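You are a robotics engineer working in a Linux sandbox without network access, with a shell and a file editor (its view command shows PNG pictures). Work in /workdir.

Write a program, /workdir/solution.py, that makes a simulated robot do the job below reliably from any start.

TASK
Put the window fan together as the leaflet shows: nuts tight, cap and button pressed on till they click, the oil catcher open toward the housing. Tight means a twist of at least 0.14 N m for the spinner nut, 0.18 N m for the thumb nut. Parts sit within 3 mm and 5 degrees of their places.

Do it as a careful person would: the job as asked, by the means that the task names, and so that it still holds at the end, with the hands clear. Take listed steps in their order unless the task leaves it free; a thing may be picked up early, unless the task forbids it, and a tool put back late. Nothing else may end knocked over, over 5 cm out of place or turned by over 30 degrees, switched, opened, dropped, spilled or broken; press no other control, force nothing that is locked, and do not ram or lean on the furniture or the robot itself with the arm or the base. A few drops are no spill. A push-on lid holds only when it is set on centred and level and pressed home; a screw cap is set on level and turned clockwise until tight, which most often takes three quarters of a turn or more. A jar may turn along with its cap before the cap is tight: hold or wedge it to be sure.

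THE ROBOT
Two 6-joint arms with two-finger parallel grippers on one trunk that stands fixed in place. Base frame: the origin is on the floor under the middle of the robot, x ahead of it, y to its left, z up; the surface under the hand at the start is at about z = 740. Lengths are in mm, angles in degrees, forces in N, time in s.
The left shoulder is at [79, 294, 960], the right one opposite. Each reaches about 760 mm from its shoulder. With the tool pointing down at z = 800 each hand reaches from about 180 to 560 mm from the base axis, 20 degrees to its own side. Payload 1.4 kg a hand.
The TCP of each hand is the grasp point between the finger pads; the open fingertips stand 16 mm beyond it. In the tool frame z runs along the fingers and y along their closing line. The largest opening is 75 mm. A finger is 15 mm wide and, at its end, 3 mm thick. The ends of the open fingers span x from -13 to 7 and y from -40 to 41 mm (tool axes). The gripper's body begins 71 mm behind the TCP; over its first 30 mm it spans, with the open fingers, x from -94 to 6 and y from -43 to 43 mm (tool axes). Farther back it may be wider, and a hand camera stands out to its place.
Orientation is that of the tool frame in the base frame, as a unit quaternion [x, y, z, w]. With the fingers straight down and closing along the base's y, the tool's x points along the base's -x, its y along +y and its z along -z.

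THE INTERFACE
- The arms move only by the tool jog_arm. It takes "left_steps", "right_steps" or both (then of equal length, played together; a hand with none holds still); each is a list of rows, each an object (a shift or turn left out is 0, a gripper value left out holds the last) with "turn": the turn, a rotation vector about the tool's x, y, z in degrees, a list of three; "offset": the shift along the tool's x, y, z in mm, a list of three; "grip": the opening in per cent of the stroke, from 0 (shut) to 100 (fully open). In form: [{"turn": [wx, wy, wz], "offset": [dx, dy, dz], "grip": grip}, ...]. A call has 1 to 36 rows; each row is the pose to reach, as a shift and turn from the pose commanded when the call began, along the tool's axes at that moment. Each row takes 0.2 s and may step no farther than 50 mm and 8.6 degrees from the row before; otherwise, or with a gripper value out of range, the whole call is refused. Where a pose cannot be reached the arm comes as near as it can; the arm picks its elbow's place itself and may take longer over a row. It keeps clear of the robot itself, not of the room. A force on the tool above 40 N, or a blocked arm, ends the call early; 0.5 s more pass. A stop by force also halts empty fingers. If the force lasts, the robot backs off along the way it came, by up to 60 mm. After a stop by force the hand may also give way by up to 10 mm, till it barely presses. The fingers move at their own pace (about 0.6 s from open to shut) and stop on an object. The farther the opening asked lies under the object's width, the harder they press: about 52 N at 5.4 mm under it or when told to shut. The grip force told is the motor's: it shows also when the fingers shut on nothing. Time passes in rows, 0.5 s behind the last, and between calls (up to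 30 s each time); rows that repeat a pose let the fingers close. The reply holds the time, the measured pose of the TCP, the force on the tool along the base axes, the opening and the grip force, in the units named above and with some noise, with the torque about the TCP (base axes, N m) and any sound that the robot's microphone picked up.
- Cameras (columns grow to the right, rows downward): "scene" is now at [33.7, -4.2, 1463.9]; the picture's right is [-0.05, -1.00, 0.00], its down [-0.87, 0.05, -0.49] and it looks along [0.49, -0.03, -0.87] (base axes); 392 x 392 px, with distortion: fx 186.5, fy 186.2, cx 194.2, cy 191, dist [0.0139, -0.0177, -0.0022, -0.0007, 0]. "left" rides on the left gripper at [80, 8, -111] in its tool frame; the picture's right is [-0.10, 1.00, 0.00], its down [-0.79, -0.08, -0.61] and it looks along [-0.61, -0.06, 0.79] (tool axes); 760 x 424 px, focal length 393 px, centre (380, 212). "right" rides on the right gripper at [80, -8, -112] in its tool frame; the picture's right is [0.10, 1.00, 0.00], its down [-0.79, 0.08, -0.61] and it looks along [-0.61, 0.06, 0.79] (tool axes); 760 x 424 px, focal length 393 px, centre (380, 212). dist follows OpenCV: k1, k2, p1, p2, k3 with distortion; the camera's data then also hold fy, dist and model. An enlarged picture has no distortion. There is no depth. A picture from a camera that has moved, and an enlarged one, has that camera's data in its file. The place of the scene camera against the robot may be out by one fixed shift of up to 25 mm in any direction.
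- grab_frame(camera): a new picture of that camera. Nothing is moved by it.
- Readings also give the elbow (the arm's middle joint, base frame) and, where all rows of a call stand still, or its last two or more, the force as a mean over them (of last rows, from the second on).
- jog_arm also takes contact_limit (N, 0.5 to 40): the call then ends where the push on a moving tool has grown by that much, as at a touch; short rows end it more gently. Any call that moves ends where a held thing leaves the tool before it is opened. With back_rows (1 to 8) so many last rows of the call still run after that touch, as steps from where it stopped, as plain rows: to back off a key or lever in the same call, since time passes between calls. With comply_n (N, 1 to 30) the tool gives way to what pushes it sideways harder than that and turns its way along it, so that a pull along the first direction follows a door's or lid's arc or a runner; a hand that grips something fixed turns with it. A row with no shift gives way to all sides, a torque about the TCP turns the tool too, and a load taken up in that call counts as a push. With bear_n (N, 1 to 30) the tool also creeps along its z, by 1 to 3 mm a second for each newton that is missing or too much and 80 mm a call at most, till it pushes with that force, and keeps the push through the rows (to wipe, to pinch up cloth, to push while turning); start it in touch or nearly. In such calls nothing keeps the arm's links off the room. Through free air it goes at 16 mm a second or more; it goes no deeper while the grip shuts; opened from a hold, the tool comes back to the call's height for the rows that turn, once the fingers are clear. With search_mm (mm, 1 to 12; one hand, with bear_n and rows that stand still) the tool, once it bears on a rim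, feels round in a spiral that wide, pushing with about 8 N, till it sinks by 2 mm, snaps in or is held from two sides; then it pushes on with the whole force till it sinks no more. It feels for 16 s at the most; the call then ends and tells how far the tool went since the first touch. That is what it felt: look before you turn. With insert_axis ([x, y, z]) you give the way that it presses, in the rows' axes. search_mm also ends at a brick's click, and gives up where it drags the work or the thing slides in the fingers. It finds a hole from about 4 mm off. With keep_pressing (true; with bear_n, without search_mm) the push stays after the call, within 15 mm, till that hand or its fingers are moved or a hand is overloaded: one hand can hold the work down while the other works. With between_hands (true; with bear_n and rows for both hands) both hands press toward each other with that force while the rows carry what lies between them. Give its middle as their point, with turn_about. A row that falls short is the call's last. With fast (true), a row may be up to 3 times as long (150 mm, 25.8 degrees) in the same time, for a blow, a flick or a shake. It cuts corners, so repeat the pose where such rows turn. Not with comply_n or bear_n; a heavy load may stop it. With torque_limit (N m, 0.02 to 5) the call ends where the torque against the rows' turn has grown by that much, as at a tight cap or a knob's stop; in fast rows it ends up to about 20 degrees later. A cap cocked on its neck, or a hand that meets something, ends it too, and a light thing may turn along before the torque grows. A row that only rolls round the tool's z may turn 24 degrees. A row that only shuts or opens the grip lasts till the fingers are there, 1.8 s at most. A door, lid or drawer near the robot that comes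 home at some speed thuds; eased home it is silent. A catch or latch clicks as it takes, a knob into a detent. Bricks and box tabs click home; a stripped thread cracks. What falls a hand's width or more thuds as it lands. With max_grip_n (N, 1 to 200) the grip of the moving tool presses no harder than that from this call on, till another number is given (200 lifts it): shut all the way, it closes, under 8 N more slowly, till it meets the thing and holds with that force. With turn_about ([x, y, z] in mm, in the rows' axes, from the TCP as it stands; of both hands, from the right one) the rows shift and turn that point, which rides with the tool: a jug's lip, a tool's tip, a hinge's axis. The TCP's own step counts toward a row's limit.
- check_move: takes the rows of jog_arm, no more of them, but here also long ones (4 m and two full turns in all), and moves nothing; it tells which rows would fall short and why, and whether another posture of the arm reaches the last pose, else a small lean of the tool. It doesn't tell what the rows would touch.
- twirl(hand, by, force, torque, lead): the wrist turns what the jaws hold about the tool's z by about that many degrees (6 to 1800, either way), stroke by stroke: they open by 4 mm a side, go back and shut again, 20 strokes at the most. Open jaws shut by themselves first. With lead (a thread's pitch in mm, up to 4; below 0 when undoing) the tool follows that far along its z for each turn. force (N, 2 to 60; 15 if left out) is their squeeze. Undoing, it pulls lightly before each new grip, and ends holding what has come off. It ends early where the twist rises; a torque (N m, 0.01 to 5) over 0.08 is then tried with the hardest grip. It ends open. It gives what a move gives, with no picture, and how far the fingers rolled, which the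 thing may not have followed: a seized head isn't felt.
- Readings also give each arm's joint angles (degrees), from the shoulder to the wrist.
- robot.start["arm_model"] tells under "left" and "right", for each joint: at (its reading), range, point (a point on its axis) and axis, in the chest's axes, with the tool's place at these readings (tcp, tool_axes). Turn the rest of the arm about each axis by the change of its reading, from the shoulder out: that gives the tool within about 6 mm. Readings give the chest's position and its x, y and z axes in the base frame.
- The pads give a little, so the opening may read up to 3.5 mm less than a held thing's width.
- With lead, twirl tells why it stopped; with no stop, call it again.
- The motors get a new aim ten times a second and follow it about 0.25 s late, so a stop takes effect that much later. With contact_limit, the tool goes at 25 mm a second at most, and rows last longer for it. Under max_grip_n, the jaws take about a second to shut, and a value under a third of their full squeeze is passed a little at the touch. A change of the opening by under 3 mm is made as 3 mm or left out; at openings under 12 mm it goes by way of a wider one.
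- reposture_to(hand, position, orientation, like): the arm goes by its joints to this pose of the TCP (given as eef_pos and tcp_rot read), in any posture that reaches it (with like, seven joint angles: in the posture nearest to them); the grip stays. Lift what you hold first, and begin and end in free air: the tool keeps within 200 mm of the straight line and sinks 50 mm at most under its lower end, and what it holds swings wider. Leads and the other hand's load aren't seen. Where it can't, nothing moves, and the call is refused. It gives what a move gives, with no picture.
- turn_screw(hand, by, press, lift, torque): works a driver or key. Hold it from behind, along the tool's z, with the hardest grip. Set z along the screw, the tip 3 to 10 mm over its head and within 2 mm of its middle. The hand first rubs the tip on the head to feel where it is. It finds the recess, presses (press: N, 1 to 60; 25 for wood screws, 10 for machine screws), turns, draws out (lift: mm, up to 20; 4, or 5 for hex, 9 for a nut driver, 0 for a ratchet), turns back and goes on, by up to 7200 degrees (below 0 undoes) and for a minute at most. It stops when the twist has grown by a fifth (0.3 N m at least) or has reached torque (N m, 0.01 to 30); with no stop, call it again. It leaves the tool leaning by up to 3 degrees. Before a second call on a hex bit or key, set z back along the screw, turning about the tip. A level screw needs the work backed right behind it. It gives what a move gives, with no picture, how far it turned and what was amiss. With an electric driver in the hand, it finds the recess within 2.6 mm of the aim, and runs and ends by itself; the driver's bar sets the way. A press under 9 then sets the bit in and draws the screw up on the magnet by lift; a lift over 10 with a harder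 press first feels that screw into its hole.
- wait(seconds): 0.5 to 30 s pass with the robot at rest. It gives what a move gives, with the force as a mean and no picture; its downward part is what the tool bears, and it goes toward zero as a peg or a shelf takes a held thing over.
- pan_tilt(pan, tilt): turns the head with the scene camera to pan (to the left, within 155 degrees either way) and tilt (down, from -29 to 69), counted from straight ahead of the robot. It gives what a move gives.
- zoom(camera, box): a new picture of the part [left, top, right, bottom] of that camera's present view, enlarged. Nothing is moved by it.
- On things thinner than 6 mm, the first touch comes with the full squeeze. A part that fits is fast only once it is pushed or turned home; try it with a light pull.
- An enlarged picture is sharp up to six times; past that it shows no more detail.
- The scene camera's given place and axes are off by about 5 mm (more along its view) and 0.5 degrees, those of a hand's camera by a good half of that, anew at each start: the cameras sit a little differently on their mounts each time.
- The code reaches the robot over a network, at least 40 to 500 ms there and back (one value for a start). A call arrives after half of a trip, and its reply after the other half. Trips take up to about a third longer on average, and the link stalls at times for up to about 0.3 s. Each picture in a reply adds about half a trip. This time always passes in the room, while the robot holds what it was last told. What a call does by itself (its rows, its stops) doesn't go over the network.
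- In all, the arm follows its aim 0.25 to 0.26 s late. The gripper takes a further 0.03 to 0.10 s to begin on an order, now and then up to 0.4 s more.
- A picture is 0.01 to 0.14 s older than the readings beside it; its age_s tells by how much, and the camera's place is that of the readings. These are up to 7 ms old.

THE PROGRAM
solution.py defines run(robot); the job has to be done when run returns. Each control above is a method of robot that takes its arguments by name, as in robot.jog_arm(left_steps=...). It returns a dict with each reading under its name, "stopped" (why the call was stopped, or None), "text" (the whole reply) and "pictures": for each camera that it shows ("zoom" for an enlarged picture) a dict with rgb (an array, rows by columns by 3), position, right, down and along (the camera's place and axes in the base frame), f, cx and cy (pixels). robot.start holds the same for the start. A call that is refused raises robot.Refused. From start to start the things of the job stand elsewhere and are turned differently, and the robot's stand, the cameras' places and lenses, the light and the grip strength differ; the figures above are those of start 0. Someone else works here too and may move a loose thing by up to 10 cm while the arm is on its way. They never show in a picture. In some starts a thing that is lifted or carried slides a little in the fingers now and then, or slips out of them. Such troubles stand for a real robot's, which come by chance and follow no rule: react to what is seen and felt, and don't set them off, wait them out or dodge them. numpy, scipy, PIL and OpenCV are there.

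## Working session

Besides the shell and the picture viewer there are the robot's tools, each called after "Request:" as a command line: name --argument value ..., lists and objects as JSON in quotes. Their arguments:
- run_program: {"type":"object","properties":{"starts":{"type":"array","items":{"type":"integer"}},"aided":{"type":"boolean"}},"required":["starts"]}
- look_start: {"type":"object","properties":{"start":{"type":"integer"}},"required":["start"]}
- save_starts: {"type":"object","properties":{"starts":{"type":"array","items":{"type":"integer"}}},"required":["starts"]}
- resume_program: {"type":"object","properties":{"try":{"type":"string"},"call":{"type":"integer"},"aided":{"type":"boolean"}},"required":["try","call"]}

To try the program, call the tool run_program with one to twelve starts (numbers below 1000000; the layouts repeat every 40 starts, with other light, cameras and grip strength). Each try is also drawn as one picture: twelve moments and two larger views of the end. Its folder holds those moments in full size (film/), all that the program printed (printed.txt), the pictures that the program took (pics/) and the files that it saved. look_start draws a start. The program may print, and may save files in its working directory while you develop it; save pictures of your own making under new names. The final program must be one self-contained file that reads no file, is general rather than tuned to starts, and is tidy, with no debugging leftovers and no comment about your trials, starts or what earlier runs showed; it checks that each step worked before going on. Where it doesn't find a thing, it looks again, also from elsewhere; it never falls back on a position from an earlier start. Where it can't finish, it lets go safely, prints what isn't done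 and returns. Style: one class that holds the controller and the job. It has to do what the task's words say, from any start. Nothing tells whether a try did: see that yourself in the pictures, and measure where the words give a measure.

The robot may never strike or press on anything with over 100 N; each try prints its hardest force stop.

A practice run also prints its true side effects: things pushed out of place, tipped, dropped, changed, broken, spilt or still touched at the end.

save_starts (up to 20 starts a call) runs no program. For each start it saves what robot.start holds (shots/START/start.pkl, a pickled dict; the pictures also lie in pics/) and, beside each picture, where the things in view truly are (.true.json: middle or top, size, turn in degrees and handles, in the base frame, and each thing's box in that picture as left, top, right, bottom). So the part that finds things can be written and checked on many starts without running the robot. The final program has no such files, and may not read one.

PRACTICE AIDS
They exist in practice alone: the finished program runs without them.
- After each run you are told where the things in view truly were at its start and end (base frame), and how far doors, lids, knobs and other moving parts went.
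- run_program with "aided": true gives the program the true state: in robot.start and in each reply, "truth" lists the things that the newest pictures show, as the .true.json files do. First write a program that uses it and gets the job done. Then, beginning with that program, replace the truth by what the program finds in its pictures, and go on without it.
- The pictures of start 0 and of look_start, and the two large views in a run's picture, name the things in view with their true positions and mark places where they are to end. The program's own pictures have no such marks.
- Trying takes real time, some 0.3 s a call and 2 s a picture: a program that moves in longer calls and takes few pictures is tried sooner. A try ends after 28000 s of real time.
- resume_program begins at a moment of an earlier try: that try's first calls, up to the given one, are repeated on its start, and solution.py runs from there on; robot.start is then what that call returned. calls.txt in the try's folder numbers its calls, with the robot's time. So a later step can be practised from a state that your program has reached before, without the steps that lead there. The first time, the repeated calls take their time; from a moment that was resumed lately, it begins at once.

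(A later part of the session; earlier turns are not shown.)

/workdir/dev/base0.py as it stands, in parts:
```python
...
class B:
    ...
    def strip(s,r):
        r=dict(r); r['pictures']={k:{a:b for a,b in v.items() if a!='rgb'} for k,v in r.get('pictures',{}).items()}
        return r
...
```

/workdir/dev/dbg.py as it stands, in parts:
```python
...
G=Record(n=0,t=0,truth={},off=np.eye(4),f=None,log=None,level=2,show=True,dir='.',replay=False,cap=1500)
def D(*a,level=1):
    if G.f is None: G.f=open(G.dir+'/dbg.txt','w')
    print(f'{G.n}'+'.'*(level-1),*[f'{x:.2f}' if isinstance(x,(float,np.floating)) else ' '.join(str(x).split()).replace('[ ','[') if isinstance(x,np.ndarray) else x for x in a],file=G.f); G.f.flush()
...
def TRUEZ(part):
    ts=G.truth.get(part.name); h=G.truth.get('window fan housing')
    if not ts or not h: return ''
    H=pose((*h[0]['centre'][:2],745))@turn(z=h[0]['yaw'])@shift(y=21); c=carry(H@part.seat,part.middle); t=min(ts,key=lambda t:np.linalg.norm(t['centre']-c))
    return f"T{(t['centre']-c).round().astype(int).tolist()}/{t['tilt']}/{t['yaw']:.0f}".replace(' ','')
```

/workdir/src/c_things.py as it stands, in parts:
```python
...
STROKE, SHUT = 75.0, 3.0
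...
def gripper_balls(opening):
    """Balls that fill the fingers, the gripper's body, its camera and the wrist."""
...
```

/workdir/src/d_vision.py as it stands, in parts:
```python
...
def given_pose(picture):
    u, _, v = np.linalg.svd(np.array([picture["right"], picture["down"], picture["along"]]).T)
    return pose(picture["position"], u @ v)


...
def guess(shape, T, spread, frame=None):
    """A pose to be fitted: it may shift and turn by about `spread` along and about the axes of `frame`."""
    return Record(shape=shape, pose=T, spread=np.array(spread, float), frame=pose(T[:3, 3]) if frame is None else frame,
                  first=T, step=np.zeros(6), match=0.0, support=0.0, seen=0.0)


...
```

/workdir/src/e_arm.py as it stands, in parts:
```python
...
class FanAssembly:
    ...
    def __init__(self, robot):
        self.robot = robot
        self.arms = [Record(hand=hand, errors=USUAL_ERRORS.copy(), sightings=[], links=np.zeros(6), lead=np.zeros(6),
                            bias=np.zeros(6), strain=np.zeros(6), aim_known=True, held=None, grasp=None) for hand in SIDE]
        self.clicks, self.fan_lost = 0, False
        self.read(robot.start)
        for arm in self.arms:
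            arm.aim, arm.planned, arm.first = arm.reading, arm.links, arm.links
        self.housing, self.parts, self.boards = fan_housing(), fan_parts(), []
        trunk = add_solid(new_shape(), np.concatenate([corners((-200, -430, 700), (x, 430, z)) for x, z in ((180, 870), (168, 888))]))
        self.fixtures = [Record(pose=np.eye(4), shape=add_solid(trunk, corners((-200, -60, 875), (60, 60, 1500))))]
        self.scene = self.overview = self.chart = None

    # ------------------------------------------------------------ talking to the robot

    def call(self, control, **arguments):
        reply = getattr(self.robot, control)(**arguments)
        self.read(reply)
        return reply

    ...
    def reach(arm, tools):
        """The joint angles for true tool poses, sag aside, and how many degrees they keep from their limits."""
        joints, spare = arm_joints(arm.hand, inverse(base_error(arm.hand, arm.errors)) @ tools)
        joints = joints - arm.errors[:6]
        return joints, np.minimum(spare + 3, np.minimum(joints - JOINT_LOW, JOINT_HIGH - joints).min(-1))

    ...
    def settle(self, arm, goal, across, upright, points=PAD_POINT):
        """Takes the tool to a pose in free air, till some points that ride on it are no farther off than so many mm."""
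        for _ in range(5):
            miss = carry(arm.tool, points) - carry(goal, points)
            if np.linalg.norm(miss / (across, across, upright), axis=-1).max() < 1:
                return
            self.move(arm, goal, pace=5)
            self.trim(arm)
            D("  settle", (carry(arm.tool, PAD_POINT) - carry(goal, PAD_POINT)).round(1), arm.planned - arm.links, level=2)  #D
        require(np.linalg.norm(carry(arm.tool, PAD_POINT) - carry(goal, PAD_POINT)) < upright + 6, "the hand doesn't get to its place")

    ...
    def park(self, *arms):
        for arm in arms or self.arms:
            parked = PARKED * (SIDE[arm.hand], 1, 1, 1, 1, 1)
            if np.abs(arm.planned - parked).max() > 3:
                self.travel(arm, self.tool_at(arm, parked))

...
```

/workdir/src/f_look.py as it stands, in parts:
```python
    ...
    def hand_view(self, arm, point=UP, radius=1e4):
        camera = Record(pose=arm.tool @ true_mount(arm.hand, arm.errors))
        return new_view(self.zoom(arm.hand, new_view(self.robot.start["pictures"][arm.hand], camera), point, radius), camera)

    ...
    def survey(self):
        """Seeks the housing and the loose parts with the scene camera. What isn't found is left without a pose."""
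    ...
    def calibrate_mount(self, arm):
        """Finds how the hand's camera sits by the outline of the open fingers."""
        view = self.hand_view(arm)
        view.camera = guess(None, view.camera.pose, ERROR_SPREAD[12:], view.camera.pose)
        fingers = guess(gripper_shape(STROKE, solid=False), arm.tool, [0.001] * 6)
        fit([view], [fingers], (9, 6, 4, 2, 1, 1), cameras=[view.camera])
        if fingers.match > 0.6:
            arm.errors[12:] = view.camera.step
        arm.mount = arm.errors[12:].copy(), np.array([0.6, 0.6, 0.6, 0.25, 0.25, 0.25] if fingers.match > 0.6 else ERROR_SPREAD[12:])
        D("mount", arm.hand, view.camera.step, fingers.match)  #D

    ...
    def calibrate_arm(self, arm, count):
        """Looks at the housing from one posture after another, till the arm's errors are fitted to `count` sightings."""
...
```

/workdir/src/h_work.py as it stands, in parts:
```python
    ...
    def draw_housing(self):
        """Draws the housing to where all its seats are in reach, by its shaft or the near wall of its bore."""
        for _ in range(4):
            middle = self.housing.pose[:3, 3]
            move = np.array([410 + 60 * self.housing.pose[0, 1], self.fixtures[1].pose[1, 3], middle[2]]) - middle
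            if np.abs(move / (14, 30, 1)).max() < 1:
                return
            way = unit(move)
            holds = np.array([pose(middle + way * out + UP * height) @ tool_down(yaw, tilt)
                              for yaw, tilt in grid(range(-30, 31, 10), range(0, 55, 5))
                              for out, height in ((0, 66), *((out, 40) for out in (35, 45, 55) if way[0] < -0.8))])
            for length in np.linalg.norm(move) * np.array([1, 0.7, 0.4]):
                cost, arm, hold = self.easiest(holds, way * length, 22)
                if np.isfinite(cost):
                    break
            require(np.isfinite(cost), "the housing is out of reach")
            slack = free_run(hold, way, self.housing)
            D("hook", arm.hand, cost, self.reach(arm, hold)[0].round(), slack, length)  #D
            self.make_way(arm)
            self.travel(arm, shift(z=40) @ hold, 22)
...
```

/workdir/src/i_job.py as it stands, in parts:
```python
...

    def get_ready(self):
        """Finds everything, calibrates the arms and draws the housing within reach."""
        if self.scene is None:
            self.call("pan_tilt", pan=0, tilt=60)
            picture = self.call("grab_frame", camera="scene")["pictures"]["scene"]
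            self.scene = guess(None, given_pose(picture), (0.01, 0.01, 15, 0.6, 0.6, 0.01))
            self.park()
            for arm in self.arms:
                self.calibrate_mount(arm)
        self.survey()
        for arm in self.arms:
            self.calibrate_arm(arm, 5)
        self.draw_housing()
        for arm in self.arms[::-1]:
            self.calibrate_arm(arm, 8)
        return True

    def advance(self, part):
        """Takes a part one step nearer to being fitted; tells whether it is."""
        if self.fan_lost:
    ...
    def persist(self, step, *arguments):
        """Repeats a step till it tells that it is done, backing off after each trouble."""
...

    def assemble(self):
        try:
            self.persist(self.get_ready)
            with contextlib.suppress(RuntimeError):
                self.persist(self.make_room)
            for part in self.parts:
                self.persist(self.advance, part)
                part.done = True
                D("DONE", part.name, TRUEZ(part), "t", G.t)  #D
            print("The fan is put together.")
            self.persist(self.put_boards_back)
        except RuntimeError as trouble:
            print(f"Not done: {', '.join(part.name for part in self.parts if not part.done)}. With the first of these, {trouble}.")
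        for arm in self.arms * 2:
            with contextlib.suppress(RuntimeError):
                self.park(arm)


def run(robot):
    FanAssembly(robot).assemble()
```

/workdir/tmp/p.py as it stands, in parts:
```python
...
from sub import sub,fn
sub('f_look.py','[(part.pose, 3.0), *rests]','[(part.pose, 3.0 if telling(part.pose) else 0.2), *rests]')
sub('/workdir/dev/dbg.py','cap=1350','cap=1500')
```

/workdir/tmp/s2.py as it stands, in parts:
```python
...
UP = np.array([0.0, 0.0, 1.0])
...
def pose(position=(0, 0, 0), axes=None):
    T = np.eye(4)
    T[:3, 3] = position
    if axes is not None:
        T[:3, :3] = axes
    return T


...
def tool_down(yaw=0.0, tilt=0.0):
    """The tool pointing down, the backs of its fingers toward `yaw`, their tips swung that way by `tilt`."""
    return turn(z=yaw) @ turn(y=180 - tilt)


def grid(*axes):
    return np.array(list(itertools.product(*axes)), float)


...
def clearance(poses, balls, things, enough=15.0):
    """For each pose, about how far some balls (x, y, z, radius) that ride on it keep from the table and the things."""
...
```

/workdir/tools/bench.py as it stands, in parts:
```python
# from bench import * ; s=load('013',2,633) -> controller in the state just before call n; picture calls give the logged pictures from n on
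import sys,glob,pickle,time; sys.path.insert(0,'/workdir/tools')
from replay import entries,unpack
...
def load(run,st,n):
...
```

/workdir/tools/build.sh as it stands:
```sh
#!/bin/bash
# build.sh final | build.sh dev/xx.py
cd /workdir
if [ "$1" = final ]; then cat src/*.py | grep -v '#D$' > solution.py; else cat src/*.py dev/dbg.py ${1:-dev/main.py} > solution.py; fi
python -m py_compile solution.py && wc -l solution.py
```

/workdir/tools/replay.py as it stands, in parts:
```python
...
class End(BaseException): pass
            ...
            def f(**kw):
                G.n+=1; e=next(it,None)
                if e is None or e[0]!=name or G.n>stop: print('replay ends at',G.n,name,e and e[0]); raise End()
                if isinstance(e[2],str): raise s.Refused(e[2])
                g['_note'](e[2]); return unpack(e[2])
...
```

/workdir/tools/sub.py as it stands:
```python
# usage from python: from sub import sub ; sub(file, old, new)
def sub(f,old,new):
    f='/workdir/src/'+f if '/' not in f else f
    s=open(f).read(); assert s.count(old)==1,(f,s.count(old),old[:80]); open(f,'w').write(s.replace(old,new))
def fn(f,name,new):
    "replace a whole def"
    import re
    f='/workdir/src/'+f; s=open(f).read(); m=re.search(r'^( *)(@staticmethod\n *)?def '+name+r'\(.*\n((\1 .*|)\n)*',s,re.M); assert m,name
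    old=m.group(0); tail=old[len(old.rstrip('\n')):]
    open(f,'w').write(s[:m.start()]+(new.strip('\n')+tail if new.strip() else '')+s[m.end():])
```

```bash
cd /workdir && python3 - <<'EOF'
import sys; sys.path.insert(0,'/workdir/tools')
from sub import sub, fn
sub('h_work.py',"""            holds = np.array([pose(middle + way * out + UP * height) @ tool_down(yaw, tilt)
                              for yaw, tilt in grid(range(-30, 31, 10), range(0, 55, 5))
                              for out, height in ((0, 66), *((out, 40) for out in (35, 45, 55) if way[0] < -0.8))])
""","""            leans = np.array([tool_down(*angles) for angles in grid(range(-30, 31, 10), range(0, 55, 5))])
            hooks = np.concatenate([pose(middle + way * out + 40 * UP) @ leans for out in (35, 45, 55)])
            free = (way[0] < -0.8) & (clearance(hooks, gripper_balls(SHUT), [self.housing]) > 5)
            holds = np.r_[pose(middle + 66 * UP) @ leans, hooks[free]]
""")
sub('h_work.py',"""        for _ in range(4):
            middle = self.housing.pose[:3, 3]""","""        for _ in range(5):
            middle = self.housing.pose[:3, 3]""")
fn('i_job.py','get_ready','''
    def get_ready(self):
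        """Finds everything, calibrates the arms and draws the housing within reach."""
        if not self.boards:
            pan, tilt = next(self.head_turns)
            self.call("pan_tilt", pan=pan, tilt=tilt)
            picture = self.call("grab_frame", camera="scene")["pictures"]["scene"]
            self.scene = guess(None, given_pose(picture), (0.01, 0.01, 15, 0.6, 0.6, 0.01))
            self.park()
            for arm in self.arms:
                self.calibrate_mount(arm)
        self.survey()
        for arm in self.arms:
            self.calibrate_arm(arm, 5)
        self.draw_housing()
        for arm in self.arms[::-1]:
            self.calibrate_arm(arm, 8)
        return True
''')
sub('e_arm.py',"        self.scene = self.overview = self.chart = None\n","        self.scene = self.overview = self.chart = None\n        self.head_turns = itertools.cycle(((0, 60), (0, 50), (15, 60), (-15, 60), (0, 68)))\n")
sub('f_look.py','''        view = self.hand_view(arm)
        view.camera = guess(None''','''        arm.errors[12:] = 0
        view = self.hand_view(arm)
        view.camera = guess(None''')
fn('i_job.py','assemble','''
    def assemble(self):
        try:
            self.persist(self.get_ready)
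            with contextlib.suppress(RuntimeError):
                self.persist(self.make_room)
            for part in self.parts:
                self.persist(self.advance, part)
                part.done = True
                D("DONE", part.name, TRUEZ(part), "t", G.t)  #D
            print("The fan is put together.")
        except RuntimeError as trouble:
            print(f"Not done: {', '.join(part.name for part in self.parts if not part.done)}. With the first of these, {trouble}.")
        try:
            self.persist(self.put_boards_back)
        except RuntimeError as trouble:
            print(f"Not done: pushing a board back to its place; {trouble}.")
        for arm in self.arms * 2:
            with contextlib.suppress(RuntimeError):
                self.park(arm)
''')
EOF
cat > tools/t_hook.py <<'EOF'
from bench import *
import io
class Stop(Exception): pass
def stop(*a): raise Stop
for a in sys.argv[1:]:
    run,st=a.split(':')
    for l in open(f'/workdir/runs/{run}_start{st}/dbg.txt'):
        if ' hook ' in l:
            n=int(l.split()[0]); s=load(run,st,n+2); s.make_way=lambda a:0; G.f=io.StringIO(); got=[]
            def tr(arm,T,o): got.append(T); raise Stop
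            s.travel=tr
            try: s.draw_housing()
            except Stop: pass
            print(a,l.strip()[:60],'->',G.f.getvalue().strip(), got and (got[0][:3,3]-s.housing.pose[:3,3]).round())
EOF
cd tools; python3 t_hook.py 017:7 017:10 017:11 017:15 017:3 016:2; python3 t_insp.py '016*' washer | tail -1; cat dry.py | head -40
```

```text
017:7 50 hook right 1.54 [27. 63. 52. 58. 3. 17.] 0 194.20 -> 52 hook right 1.96 [27. 59. 55. 50. 1. -3.] 0 194.23 [  0.   0. 106.]
017:7 78 hook right 1.38 [29. 55. 68. 50. 4. 18.] 0 162.75 -> 80 hook right 1.64 [28. 56. 60. 52. 2. -2.] 0 162.75 [  0.   0. 106.]
017:7 105 hook right 1.26 [30. 52. 75. 51. 2. 20.] 0 125.75 -> 107 hook right 1.42 [25. 53. 66. 59. 2. 55.] 0 125.49 [  0.   0. 106.]
017:7 134 hook right 1.14 [35. 37. 103. 39. 2. 25.] 0 50.74 -> 136 hook right 1.22 [29. 38. 94. 46. 2. 59.] 0 50.74 [  0.   0. 106.]
017:10 54 hook right 1.48 [18. 57. 65. 56. 2. 15.] 0 162.60 -> 56 hook right 1.77 [18. 59. 55. 59. -0. -5.] 0 162.60 [  0.   0. 106.]
017:10 80 hook right 1.42 [19. 57. 66. 60. 0. 16.] 0 149.10 -> 82 hook right 1.69 [18. 55. 62. 55. -0. -5.] 0 148.90 [  0.   0. 106.]
017:10 122 hook right 1.18 [24. 38. 101. 43. 0. 21.] 0 36.71 -> 124 hook right 1.28 [20. 39. 93. 51. 0. 47.] 0 36.65 [  0.   0. 106.]
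017:10 148 hook right 1.15 [27. 32. 112. 39. 0. 24.] 0 17.48 -> 150 hook right 1.25 [21. 35. 100. 48. 0. 48.] 0 17.48 [  0.   0. 106.]
017:11 51 hook right 2.38 [22. 65. 50. 46. 7. 20.] 9 161.15 -> 53 hook right 2.38 [22. 65. 50. 46. 7. 20.] 9 161.13 [-55.   2.  80.]
017:11 96 hook right 1.37 [27. 50. 79. 47. 1. 16.] 0 31.88 -> 98 hook right 1.66 [26. 55. 63. 52. -1. -5.] 0 31.90 [  0.   0. 106.]
017:11 122 hook right 1.34 [27. 55. 70. 55. -1. 16.] 0 22.61 -> 124 hook right 1.54 [25. 46. 86. 45. 3. 54.] 15 22.65 [-55.  -6.  80.]
017:11 145 hook right 1.30 [27. 52. 74. 53. -1. 16.] 0 22.73 -> 147 hook right 1.37 [25. 46. 86. 45. 3. 54.] 15 22.68 [-54.  -8.  80.]
017:15 54 hook right 2.45 [23. 66. 48. 50. 8. 24.] 9 139.02 -> 56 hook right 2.45 [23. 66. 48. 50. 8. 24.] 9 139.02 [-55.   0.  80.]
017:15 96 hook right 1.44 [26. 54. 71. 53. 1. 18.] 17 29.82 -> 98 hook right 1.48 [24. 52. 75. 52. 4. 56.] 15 29.64 [-54.  -7.  80.]
017:3 52 hook right 2.46 [28. 66. 48. 53. 8. 24.] 9 109.80 -> 54 hook right 2.47 [28. 66. 48. 53. 8. 24.] 9 109.92 [-55.   2.  80.]
017:3 91 hook right 1.58 [31. 58. 63. 59. 0. 18.] 18 16.99 -> 93 hook right 1.61 [29. 55. 68. 58. 3. 56.] 15 16.94 [-54.  -8.  80.]
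016:2 51 hook left 1.85 [-30. 59. 60. 43. -2. -8.] 14 99.93 -> 53 hook left 1.85 [-30. 59. 60. 43. -2. -8.] 14 99.90 [-54.   8.  80.]
016:2 88 hook left 1.33 [-31. 56. 67. 53. 0. -19.] 0 20.75 -> 90 hook left 1.47 [-29. 51. 76. 49. 0. -57.] 16 20.75 [-54.  12.  80.]
red washer 14 [0.97 0.24] [0.93 0.19]
# planner dry run on the true layouts: dry.py starts...
import sys; sys.path.insert(0,'/workdir/tools')
from bench import *
def setup(st,hx=470):
    L=pickle.load(open(f'runs/008_start{st}/log.pkl','rb')); tr=[l for l in L if l[0]=='grab_frame'][0][2]['truth']
    s=FanAssembly(Record(start=L[3][2])); used=[]
    for p in s.parts:
        t=[t for t in tr if t['name']==p.name and not any(t is u for u in used)][0]; used.append(t)
        p.pose=pose(t['centre'])@turn(z=t['yaw'])@turn(x=-90+t['tilt']*(-1 if st==13 else 1) if p.turns==4 else t['tilt'] if t['tilt']>80 else 0)@pose(-p.middle)
    w=s.parts[3].pose[:3,3]; bs=add_box(new_shape(6.0),(*-BOARD_HALF,0),(*BOARD_HALF,10),1.0)
    s.boards=[Record(shape=bs,pose=shift(w[0]-110,w[1]+105-k,740),home=shift(w[0]-110,w[1]+105-k,740)) for k in (0,570)]
    s.fixtures.append(Record(shape=add_solid(new_shape(),corners((175,-225,0),(315,225,330))),pose=between(s.boards[0].pose,s.boards[1].pose,.5)))
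    s.housing.pose=shift(z=745)@turn(z=tr[0]['yaw']); s.housing.pose[:2,3]=hx if tr[0]['yaw']<0 else 350,w[1]-180
    s.chart=Record(hues=np.zeros(CHART_SIZE+(3,)),eye=np.array([34,0,1464.]))
    return s
if __name__=='__main__':
  import bench
  for st in map(int,sys.argv[2:]):
    s=setup(st,float(sys.argv[1])); print(st,end=': ')
    for p in s.parts:
        t0=time.time(); rec=[]; bench.D=lambda *a,**k:rec.append(a)
        try: pl=s.plan(p)
        except RuntimeError: pl=None
        a=rec[0]
        print(f"{p.name.split()[-1][:2]}{a[2]:.0f}({a[6]:.0f},{a[8]:.0f}){'' if a[9] else 'R'}"+(f"{rec[1][1][0]}{rec[1][3]}" if pl else '')+(f' {time.time()-t0:.0f}s' if time.time()-t0>4 else ''),end=' ')
        p.pose=s.housing.pose@p.seat; p.placed=True
        if isinstance(p.fastening,float): arm,k=s.stroke_for(p); print(f'[{len(k)},{angle(k[0][:3,2],-UP):.0f}]',end=' ')
    print()
```

```bash
cd /workdir && python3 - <<'EOF'
import sys; sys.path.insert(0,'/workdir/tools')
from sub import sub, fn
sub('h_work.py',"""            free = (way[0] < -0.8) & (clearance(hooks, gripper_balls(SHUT), [self.housing]) > 5)
            holds = np.r_[pose(middle + 66 * UP) @ leans, hooks[free]]
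            for length in np.linalg.norm(move) * np.array([1, 0.7, 0.4]):
""","""            hooks, pinches = hooks[clearance(hooks, gripper_balls(SHUT), [self.housing]) > 3], pose(middle + 66 * UP) @ leans
            for length, holds in itertools.product(np.linalg.norm(move) * np.array([1, 0.7, 0.4]),
                                                   (hooks, pinches) if way[0] < -0.8 and len(hooks) else (pinches,)):
""")
EOF
cd tools; python3 t_hook.py 017:7 017:10 017:11 016:8 | cut -d'>' -f2; cd ..; tools/build.sh; ls tmp/STOP 2>/dev/null
```

```text
 52 hook right 2.20 [25. 59. 62. 58. 2. 54.] 16 194.23 [-55.  -5.  80.]
 80 hook right 2.07 [26. 51. 76. 51. 2. 56.] 16 162.75 [-55.  -6.  80.]
 107 hook right 1.98 [28. 44. 90. 45. 2. 57.] 16 125.49 [-55.  -6.  80.]
 136 hook right 1.86 [32. 32. 112. 35. 2. 62.] 16 50.74 [-55.  -7.  80.]
 56 hook right 2.75 [21. 59. 63. 61. 0. -12.] 16 162.60 [-55.   3.  80.]
 82 hook right 2.65 [22. 55. 69. 58. 0. -11.] 16 148.90 [-55.   3.  80.]
 124 hook right 2.04 [23. 32. 111. 39. 0. 50.] 16 36.65 [-55.  -4.  80.]
 150 hook right 1.25 [21. 35. 100. 48. 0. 48.] 0 17.48 [  0.   0. 106.]
 53 hook right 2.38 [22. 65. 50. 46. 7. 20.] 9 161.13 [-55.   2.  80.]
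 98 hook right 1.49 [28. 45. 87. 38. 2. 17.] 16 31.90 [-55.  -5.  80.]
 124 hook right 1.49 [28. 44. 90. 37. 2. 17.] 16 22.65 [-55.  -6.  80.]
 147 hook right 1.37 [25. 46. 86. 45. 3. 54.] 15 22.68 [-54.  -8.  80.]
 50 hook right 5.25 [27. 71. 48. 21. 13. 15.] 18 205.09 [-35.   1.  80.]
 98 hook right 1.65 [34. 59. 62. 53. 2. 6.] 16 40.57 [-47. -28.  80.]
2020 solution.py
```

Request:
run_program --starts '[12,14,16,18,15,19,42,47,50,41,48,53]' --aided true

```text
start 12: the program ran to its end; ended at 2116 s after 927 calls; force stops 0; side effects: none; picture: runs/018_start12/film.png
truly, at the start (base frame, mm): window fan housing middle [544.0, -95.0, 799.0], turned -90.0 degrees; brass spacer middle [315.0, 286.0, 746.0], turned 21.0 degrees; grease ring middle [656.0, 266.0, 776.0], turned 117.0 degrees; fan wheel middle [412.0, 139.0, 765.0], turned 142.0 degrees; fan guard middle [658.0, -463.0, 780.0], turned 81.0 degrees; oil catcher middle [438.0, 330.0, 775.0], turned -25.0 degrees; spinner nut middle [366.0, -322.0, 753.0], turned 86.0 degrees; thumb nut middle [358.0, -274.0, 748.0], turned 102.0 degrees; thumb nut middle [510.0, -397.0, 758.0], turned 171.0 degrees; guard cap middle [427.0, -524.0, 753.0], turned -111.0 degrees; speed button middle [450.0, -262.0, 760.0], turned 84.0 degrees; fan guard board middle [579.0, -369.0, 745.0], turned -88.0 degrees
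truly, at the end (base frame, mm): window fan housing middle [462.0, -85.0, 799.0], turned -91.0 degrees; grease ring middle [483.0, -85.0, 796.0], turned 80.0 degrees; fan wheel middle [482.0, -85.0, 793.0], turned 111.0 degrees; fan guard middle [483.0, -87.0, 837.0], turned 88.0 degrees; oil catcher middle [366.0, -44.0, 775.0], turned -92.0 degrees; spinner nut middle [483.0, -86.0, 826.0], turned 106.0 degrees; thumb nut middle [398.0, -167.0, 854.0], turned 97.0 degrees; thumb nut middle [568.0, -5.0, 854.0], turned -179.0 degrees; guard cap middle [483.0, -87.0, 867.0], turned 7.0 degrees; speed button middle [353.0, -118.0, 786.0], turned -126.0 degrees
The fan is put together.

start 14: the program ran to its end; ended at 1850 s after 970 calls; force stops 0; side effects: none; picture: runs/018_start14/film.png
truly, at the start (base frame, mm): window fan housing middle [551.0, 5.0, 799.0], turned -91.0 degrees; brass spacer middle [358.0, 149.0, 746.0], turned 81.0 degrees; grease ring middle [703.0, 364.0, 775.0], turned 82.0 degrees; fan wheel middle [484.0, 301.0, 765.0], turned 178.0 degrees; red washer middle [673.0, 183.0, 760.0], turned -89.0 degrees; fan guard middle [625.0, -263.0, 780.0], turned -89.0 degrees; oil catcher middle [354.0, 276.0, 765.0], turned 95.0 degrees; spinner nut middle [438.0, -232.0, 763.0], turned 94.0 degrees; thumb nut middle [495.0, -266.0, 758.0], turned 29.0 degrees; thumb nut middle [360.0, -155.0, 748.0], turned 155.0 degrees; guard cap middle [465.0, -424.0, 756.0], turned -108.0 degrees; speed button middle [422.0, -336.0, 760.0], turned -98.0 degrees; fan wheel board middle [561.0, 286.0, 751.0], turned -89.0 degrees; fan guard board middle [570.0, -284.0, 745.0], turned -89.0 degrees; red lacquer tray middle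 [434.0, -735.0, 749.0], turned -90.0 degrees
truly, at the end (base frame, mm): window fan housing middle [465.0, 4.0, 799.0], turned -91.0 degrees; grease ring middle [484.0, 4.0, 796.0], turned 11.0 degrees; fan wheel middle [488.0, 5.0, 793.0], turned -12.0 degrees; fan guard middle [486.0, 3.0, 837.0], turned -91.0 degrees; oil catcher middle [367.0, 45.0, 775.0], turned -91.0 degrees; spinner nut middle [486.0, 4.0, 826.0], turned -166.0 degrees; thumb nut middle [401.0, -78.0, 854.0], turned 95.0 degrees; thumb nut middle [570.0, 86.0, 854.0], turned -143.0 degrees; guard cap middle [486.0, 3.0, 867.0], turned 112.0 degrees; speed button middle [356.0, -29.0, 786.0], turned 63.0 degrees
The fan is put together.

start 16: the program ran to its end; ended at 1631 s after 861 calls; force stops 0; side effects: none; picture: runs/018_start16/film.png
truly, at the start (base frame, mm): window fan housing middle [554.0, 47.0, 799.0], turned -92.0 degrees; brass spacer middle [248.0, 306.0, 746.0], turned -86.0 degrees; grease ring middle [727.0, 370.0, 776.0], turned -171.0 degrees; fan wheel middle [394.0, 271.0, 764.0], turned 172.0 degrees; red washer middle [680.0, 214.0, 760.0], turned -89.0 degrees; fan guard middle [686.0, -304.0, 780.0], turned 8.0 degrees; oil catcher middle [493.0, 441.0, 775.0], turned 38.0 degrees; spinner nut middle [493.0, -307.0, 763.0], turned 5.0 degrees; thumb nut middle [354.0, -226.0, 748.0], turned 129.0 degrees; thumb nut middle [464.0, -362.0, 758.0], turned -134.0 degrees; guard cap middle [363.0, -163.0, 746.0], turned 83.0 degrees; speed button middle [486.0, -183.0, 760.0], turned -109.0 degrees; red lacquer tray middle [434.0, -685.0, 749.0], turned -90.0 degrees; fan guard board middle [575.0, -252.0, 745.0], turned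 -89.0 degrees; fan wheel board middle [569.0, 318.0, 751.0], turned -89.0 degrees
truly, at the end (base frame, mm): window fan housing middle [448.0, 35.0, 799.0], turned -95.0 degrees; grease ring middle [470.0, 32.0, 796.0], turned 103.0 degrees; fan wheel middle [470.0, 31.0, 793.0], turned -120.0 degrees; fan guard middle [470.0, 33.0, 837.0], turned 85.0 degrees; oil catcher middle [353.0, 83.0, 775.0], turned -95.0 degrees; spinner nut middle [469.0, 33.0, 826.0], turned 101.0 degrees; thumb nut middle [559.0, 109.0, 854.0], turned -162.0 degrees; thumb nut middle [379.0, -42.0, 854.0], turned -147.0 degrees; guard cap middle [470.0, 33.0, 867.0], turned -72.0 degrees; speed button middle [338.0, 10.0, 786.0], turned -74.0 degrees
The fan is put together.

start 18: the program ran to its end; ended at 1541 s after 779 calls; force stops 0; side effects: none; picture: runs/018_start18/film.png
truly, at the start (base frame, mm): window fan housing middle [565.0, -67.0, 799.0], turned -89.0 degrees; brass spacer middle [306.0, 116.0, 746.0], turned 62.0 degrees; grease ring middle [686.0, 263.0, 776.0], turned -84.0 degrees; fan wheel middle [459.0, 144.0, 765.0], turned -88.0 degrees; red washer middle [657.0, 105.0, 760.0], turned -88.0 degrees; fan guard middle [646.0, -450.0, 780.0], turned 132.0 degrees; oil catcher middle [398.0, 323.0, 775.0], turned -2.0 degrees; spinner nut middle [480.0, -244.0, 763.0], turned 99.0 degrees; thumb nut middle [455.0, -347.0, 758.0], turned 167.0 degrees; thumb nut middle [408.0, -391.0, 758.0], turned 48.0 degrees; guard cap middle [471.0, -465.0, 756.0], turned 118.0 degrees; speed button middle [353.0, -272.0, 750.0], turned -60.0 degrees; fan guard board middle [564.0, -364.0, 745.0], turned -88.0 degrees; fan wheel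 board middle [543.0, 206.0, 751.0], turned -88.0 degrees
truly, at the end (base frame, mm): window fan housing middle [470.0, -79.0, 799.0], turned -88.0 degrees; grease ring middle [490.0, -78.0, 796.0], turned -125.0 degrees; fan wheel middle [492.0, -80.0, 793.0], turned -116.0 degrees; fan guard middle [492.0, -79.0, 837.0], turned 92.0 degrees; oil catcher middle [398.0, 323.0, 775.0], turned -2.0 degrees; spinner nut middle [491.0, -78.0, 826.0], turned -80.0 degrees; thumb nut middle [571.0, 8.0, 854.0], turned -97.0 degrees; thumb nut middle [702.0, 17.0, 754.0], turned 90.0 degrees; guard cap middle [471.0, -465.0, 756.0], turned 118.0 degrees; speed button middle [353.0, -272.0, 750.0], turned -60.0 degrees
Not done: thumb nut, guard cap, oil catcher, speed button. With the first of these, no hand can take it as it lies.

start 15: the program ran to its end; ended at 1801 s after 1011 calls; force stops 0; side effects: none; picture: runs/018_start15/film.png
truly, at the start (base frame, mm): window fan housing middle [594.0, -95.0, 799.0], turned -90.0 degrees; brass spacer middle [353.0, 147.0, 746.0], turned -49.0 degrees; grease ring middle [716.0, 237.0, 776.0], turned -175.0 degrees; fan wheel middle [477.0, 110.0, 765.0], turned 82.0 degrees; red washer middle [724.0, 85.0, 760.0], turned -90.0 degrees; fan guard middle [717.0, -465.0, 779.0], turned -87.0 degrees; oil catcher middle [549.0, 275.0, 775.0], turned -90.0 degrees; spinner nut middle [429.0, -474.0, 753.0], turned -130.0 degrees; thumb nut middle [408.0, -330.0, 748.0], turned -145.0 degrees; thumb nut middle [416.0, -262.0, 748.0], turned 71.0 degrees; guard cap middle [503.0, -488.0, 756.0], turned -146.0 degrees; speed button middle [564.0, -219.0, 752.0], turned 178.0 degrees; fan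 wheel board middle [614.0, 190.0, 751.0], turned -90.0 degrees
truly, at the end (base frame, mm): window fan housing middle [465.0, -92.0, 799.0], turned -92.0 degrees; grease ring middle [487.0, -93.0, 796.0], turned 136.0 degrees; fan wheel middle [485.0, -91.0, 793.0], turned 61.0 degrees; fan guard middle [487.0, -92.0, 837.0], turned -92.0 degrees; oil catcher middle [369.0, -49.0, 775.0], turned -92.0 degrees; spinner nut middle [486.0, -92.0, 826.0], turned -72.0 degrees; thumb nut middle [572.0, -12.0, 854.0], turned -103.0 degrees; thumb nut middle [401.0, -173.0, 854.0], turned 122.0 degrees; guard cap middle [487.0, -92.0, 867.0], turned -86.0 degrees; speed button middle [356.0, -123.0, 786.0], turned 2.0 degrees
The fan is put together.

start 19: the program ran to its end; ended at 2139 s after 1032 calls; force stops 0; side effects: none; picture: runs/018_start19/film.png
truly, at the start (base frame, mm): window fan housing middle [664.0, 48.0, 799.0], turned -94.0 degrees; brass spacer middle [387.0, 388.0, 746.0], turned -145.0 degrees; grease ring middle [715.0, 361.0, 776.0], turned -89.0 degrees; fan wheel middle [565.0, 260.0, 765.0], turned -89.0 degrees; red washer middle [762.0, 217.0, 760.0], turned -89.0 degrees; fan guard middle [699.0, -201.0, 780.0], turned 97.0 degrees; oil catcher middle [513.0, 388.0, 775.0], turned 107.0 degrees; spinner nut middle [474.0, -317.0, 753.0], turned -103.0 degrees; thumb nut middle [526.0, -311.0, 758.0], turned -147.0 degrees; thumb nut middle [547.0, -379.0, 758.0], turned -87.0 degrees; guard cap middle [439.0, -133.0, 746.0], turned -119.0 degrees; speed button middle [449.0, -210.0, 750.0], turned 170.0 degrees; red lacquer tray middle [534.0, -685.0, 749.0], turned -90.0 degrees
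truly, at the end (base frame, mm): window fan housing middle [466.0, 36.0, 799.0], turned -104.0 degrees; grease ring middle [488.0, 30.0, 796.0], turned -162.0 degrees; fan wheel middle [487.0, 29.0, 793.0], turned -122.0 degrees; fan guard middle [487.0, 30.0, 837.0], turned 76.0 degrees; oil catcher middle [382.0, 98.0, 775.0], turned -104.0 degrees; spinner nut middle [487.0, 31.0, 826.0], turned 3.0 degrees; thumb nut middle [588.0, 91.0, 854.0], turned -70.0 degrees; thumb nut middle [386.0, -29.0, 854.0], turned -29.0 degrees; guard cap middle [487.0, 30.0, 867.0], turned -72.0 degrees; speed button middle [353.0, 29.0, 786.0], turned 16.0 degrees
The fan is put together.

start 42: the program ran to its end; ended at 2147 s after 996 calls; force stops 0; side effects: none; picture: runs/018_start42/film.png
truly, at the start (base frame, mm): window fan housing middle [550.0, 38.0, 799.0], turned -87.0 degrees; brass spacer middle [518.0, 224.0, 756.0], turned -169.0 degrees; grease ring middle [638.0, 456.0, 776.0], turned -172.0 degrees; fan wheel middle [376.0, 306.0, 762.0], turned 110.0 degrees; red washer middle [674.0, 235.0, 760.0], turned -90.0 degrees; fan guard middle [618.0, -357.0, 780.0], turned 132.0 degrees; oil catcher middle [476.0, 481.0, 775.0], turned -20.0 degrees; spinner nut middle [493.0, -117.0, 763.0], turned -136.0 degrees; thumb nut middle [390.0, -125.0, 752.0], turned -80.0 degrees; thumb nut middle [345.0, -186.0, 748.0], turned -69.0 degrees; guard cap middle [391.0, -243.0, 754.0], turned 69.0 degrees; speed button middle [370.0, -368.0, 750.0], turned 129.0 degrees; fan wheel board middle [564.0, 340.0, 751.0], turned -90.0 degrees; red lacquer tray middle [434.0, -685.0, 749.0], turned -90.0 degrees; fan guard board middle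 [564.0, -230.0, 745.0], turned -90.0 degrees
truly, at the end (base frame, mm): window fan housing middle [447.0, 53.0, 799.0], turned -86.0 degrees; grease ring middle [467.0, 54.0, 796.0], turned 135.0 degrees; fan wheel middle [468.0, 53.0, 793.0], turned 177.0 degrees; fan guard middle [468.0, 55.0, 837.0], turned 94.0 degrees; oil catcher middle [348.0, 86.0, 775.0], turned -86.0 degrees; spinner nut middle [468.0, 55.0, 826.0], turned -93.0 degrees; thumb nut middle [391.0, -34.0, 854.0], turned -15.0 degrees; thumb nut middle [545.0, 143.0, 854.0], turned -10.0 degrees; guard cap middle [468.0, 55.0, 867.0], turned -9.0 degrees; speed button middle [342.0, 11.0, 786.0], turned -38.0 degrees
The fan is put together.

start 47: the program ran to its end; ended at 1891 s after 868 calls; force stops 0; side effects: none; picture: runs/018_start47/film.png
truly, at the start (base frame, mm): window fan housing middle [550.0, -77.0, 799.0], turned 87.0 degrees; brass spacer middle [274.0, 183.0, 746.0], turned 14.0 degrees; grease ring middle [629.0, 230.0, 776.0], turned -90.0 degrees; fan wheel middle [477.0, 131.0, 765.0], turned -90.0 degrees; red washer middle [674.0, 85.0, 760.0], turned -90.0 degrees; fan guard middle [619.0, -360.0, 780.0], turned -90.0 degrees; oil catcher middle [365.0, 56.0, 765.0], turned -167.0 degrees; spinner nut middle [409.0, -230.0, 759.0], turned -11.0 degrees; thumb nut middle [493.0, -442.0, 758.0], turned 1.0 degrees; thumb nut middle [375.0, -444.0, 753.0], turned -86.0 degrees; guard cap middle [323.0, -351.0, 746.0], turned 66.0 degrees; speed button middle [493.0, -383.0, 760.0], turned 150.0 degrees; fan wheel board middle [564.0, 190.0, 751.0], turned -90.0 degrees; fan guard board middle [564.0, -380.0, 745.0], turned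 -90.0 degrees
truly, at the end (base frame, mm): window fan housing middle [381.0, -96.0, 799.0], turned 82.0 degrees; grease ring middle [360.0, -92.0, 796.0], turned -147.0 degrees; fan wheel middle [359.0, -92.0, 793.0], turned 71.0 degrees; red washer middle [360.0, -92.0, 810.0], turned -164.0 degrees; fan guard middle [361.0, -93.0, 837.0], turned -98.0 degrees; oil catcher middle [472.0, -150.0, 775.0], turned 81.0 degrees; spinner nut middle [360.0, -92.0, 826.0], turned 38.0 degrees; thumb nut middle [266.0, -162.0, 854.0], turned -33.0 degrees; thumb nut middle [454.0, -22.0, 854.0], turned 77.0 degrees; guard cap middle [361.0, -93.0, 867.0], turned -123.0 degrees; speed button middle [493.0, -77.0, 786.0], turned 30.0 degrees
The fan is put together.

start 50: the program ran to its end; ended at 1571 s after 751 calls; force stops 0; side effects: none; picture: runs/018_start50/film.png
truly, at the start (base frame, mm): window fan housing middle [541.0, -155.0, 799.0], turned 88.0 degrees; grease ring middle [735.0, 187.0, 775.0], turned 179.0 degrees; fan wheel middle [477.0, 81.0, 765.0], turned -90.0 degrees; red washer middle [674.0, 35.0, 760.0], turned -90.0 degrees; fan guard middle [660.0, -506.0, 780.0], turned 16.0 degrees; oil catcher middle [355.0, 54.0, 765.0], turned 34.0 degrees; spinner nut middle [454.0, -444.0, 763.0], turned -174.0 degrees; thumb nut middle [378.0, -353.0, 748.0], turned -12.0 degrees; thumb nut middle [360.0, -301.0, 748.0], turned 2.0 degrees; guard cap middle [417.0, -576.0, 754.0], turned -4.0 degrees; speed button middle [352.0, -496.0, 750.0], turned 151.0 degrees; fan guard board middle [564.0, -430.0, 745.0], turned -90.0 degrees; fan wheel board middle [564.0, 140.0, 751.0], turned -90.0 degrees
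truly, at the end (base frame, mm): window fan housing middle [391.0, -143.0, 799.0], turned 91.0 degrees; grease ring middle [371.0, -144.0, 796.0], turned 114.0 degrees; fan wheel middle [369.0, -143.0, 793.0], turned 92.0 degrees; red washer middle [370.0, -144.0, 810.0], turned -179.0 degrees; fan guard middle [370.0, -144.0, 837.0], turned 91.0 degrees; oil catcher middle [491.0, -182.0, 775.0], turned 92.0 degrees; spinner nut middle [370.0, -144.0, 826.0], turned -73.0 degrees; thumb nut middle [452.0, -59.0, 854.0], turned 11.0 degrees; thumb nut middle [289.0, -228.0, 854.0], turned 132.0 degrees; guard cap middle [370.0, -144.0, 867.0], turned 118.0 degrees; speed button middle [499.0, -106.0, 786.0], turned -178.0 degrees
The fan is put together.

start 41: the program ran to its end; ended at 1649 s after 897 calls; force stops 0; side effects: none; picture: runs/018_start41/film.png
truly, at the start (base frame, mm): window fan housing middle [544.0, -95.0, 799.0], turned -90.0 degrees; brass spacer middle [313.0, 276.0, 746.0], turned -175.0 degrees; grease ring middle [678.0, 275.0, 776.0], turned -90.0 degrees; fan wheel middle [428.0, 133.0, 765.0], turned -54.0 degrees; red washer middle [680.0, 89.0, 760.0], turned -89.0 degrees; fan guard middle [633.0, -357.0, 780.0], turned -89.0 degrees; oil catcher middle [484.0, 318.0, 775.0], turned -35.0 degrees; spinner nut middle [408.0, -236.0, 759.0], turned 111.0 degrees; thumb nut middle [482.0, -264.0, 758.0], turned -125.0 degrees; thumb nut middle [398.0, -412.0, 753.0], turned -82.0 degrees; guard cap middle [483.0, -409.0, 756.0], turned -155.0 degrees; speed button middle [374.0, -506.0, 750.0], turned 176.0 degrees; fan guard board middle [578.0, -378.0, 745.0], turned -89.0 degrees
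truly, at the end (base frame, mm): window fan housing middle [456.0, -92.0, 799.0], turned -90.0 degrees; grease ring middle [475.0, -92.0, 796.0], turned -136.0 degrees; fan wheel middle [479.0, -93.0, 793.0], turned -72.0 degrees; fan guard middle [477.0, -92.0, 837.0], turned -90.0 degrees; oil catcher middle [358.0, -54.0, 775.0], turned -90.0 degrees; spinner nut middle [477.0, -92.0, 826.0], turned -92.0 degrees; thumb nut middle [559.0, -9.0, 854.0], turned -142.0 degrees; thumb nut middle [394.0, -176.0, 854.0], turned -9.0 degrees; guard cap middle [477.0, -92.0, 867.0], turned -135.0 degrees; speed button middle [348.0, -128.0, 786.0], turned 65.0 degrees
The fan is put together.

start 48: the program ran to its end; ended at 2105 s after 1124 calls; force stops 0; side effects: none; picture: runs/018_start48/film.png
truly, at the start (base frame, mm): window fan housing middle [648.0, -34.0, 799.0], turned -88.0 degrees; brass spacer middle [523.0, 365.0, 756.0], turned 77.0 degrees; grease ring middle [771.0, 343.0, 776.0], turned 140.0 degrees; fan wheel middle [444.0, 207.0, 759.0], turned -141.0 degrees; red washer middle [776.0, 155.0, 760.0], turned -90.0 degrees; fan guard middle [723.0, -290.0, 780.0], turned -90.0 degrees; oil catcher middle [469.0, 358.0, 765.0], turned -129.0 degrees; spinner nut middle [482.0, -314.0, 753.0], turned -68.0 degrees; thumb nut middle [455.0, -231.0, 748.0], turned 90.0 degrees; thumb nut middle [450.0, -399.0, 748.0], turned 102.0 degrees; guard cap middle [546.0, -459.0, 753.0], turned -23.0 degrees; speed button middle [575.0, -229.0, 760.0], turned 170.0 degrees
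truly, at the end (base frame, mm): window fan housing middle [463.0, -22.0, 799.0], turned -79.0 degrees; grease ring middle [484.0, -19.0, 796.0], turned 73.0 degrees; fan wheel middle [482.0, -19.0, 793.0], turned -180.0 degrees; fan guard middle [484.0, -18.0, 837.0], turned -79.0 degrees; oil catcher middle [360.0, -1.0, 775.0], turned -79.0 degrees; spinner nut middle [484.0, -18.0, 826.0], turned 3.0 degrees; thumb nut middle [417.0, -115.0, 854.0], turned 178.0 degrees; thumb nut middle [550.0, 79.0, 854.0], turned -107.0 degrees; guard cap middle [484.0, -18.0, 867.0], turned 79.0 degrees; speed button middle [363.0, -76.0, 786.0], turned -140.0 degrees
The fan is put together.

start 53: the program ran to its end; ended at 1864 s after 955 calls; force stops 0; side effects: none; picture: runs/018_start53/film.png
truly, at the start (base frame, mm): window fan housing middle [544.0, -95.0, 799.0], turned -90.0 degrees; brass spacer middle [410.0, 288.0, 756.0], turned -80.0 degrees; grease ring middle [659.0, 316.0, 775.0], turned 162.0 degrees; fan wheel middle [415.0, 123.0, 765.0], turned 33.0 degrees; red washer middle [674.0, 85.0, 760.0], turned -90.0 degrees; fan guard middle [637.0, -455.0, 780.0], turned -1.0 degrees; oil catcher middle [497.0, 374.0, 753.0], turned -9.0 degrees; spinner nut middle [505.0, -440.0, 763.0], turned 111.0 degrees; thumb nut middle [377.0, -277.0, 748.0], turned -54.0 degrees; thumb nut middle [451.0, -229.0, 752.0], turned -152.0 degrees; guard cap middle [401.0, -498.0, 756.0], turned 140.0 degrees; speed button middle [348.0, -435.0, 750.0], turned 142.0 degrees; fan wheel board middle [564.0, 190.0, 751.0], turned -90.0 degrees; fan guard board middle [564.0, -380.0, 745.0], turned -90.0 degrees
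truly, at the end (base frame, mm): window fan housing middle [450.0, -95.0, 799.0], turned -91.0 degrees; grease ring middle [471.0, -96.0, 796.0], turned 105.0 degrees; fan wheel middle [472.0, -97.0, 793.0], turned -137.0 degrees; fan guard middle [472.0, -95.0, 837.0], turned 89.0 degrees; oil catcher middle [353.0, -54.0, 775.0], turned -92.0 degrees; spinner nut middle [471.0, -95.0, 826.0], turned -150.0 degrees; thumb nut middle [387.0, -177.0, 854.0], turned 9.0 degrees; thumb nut middle [555.0, -13.0, 854.0], turned 169.0 degrees; guard cap middle [472.0, -95.0, 867.0], turned 10.0 degrees; speed button middle [342.0, -128.0, 786.0], turned -48.0 degrees
The fan is put together.
```

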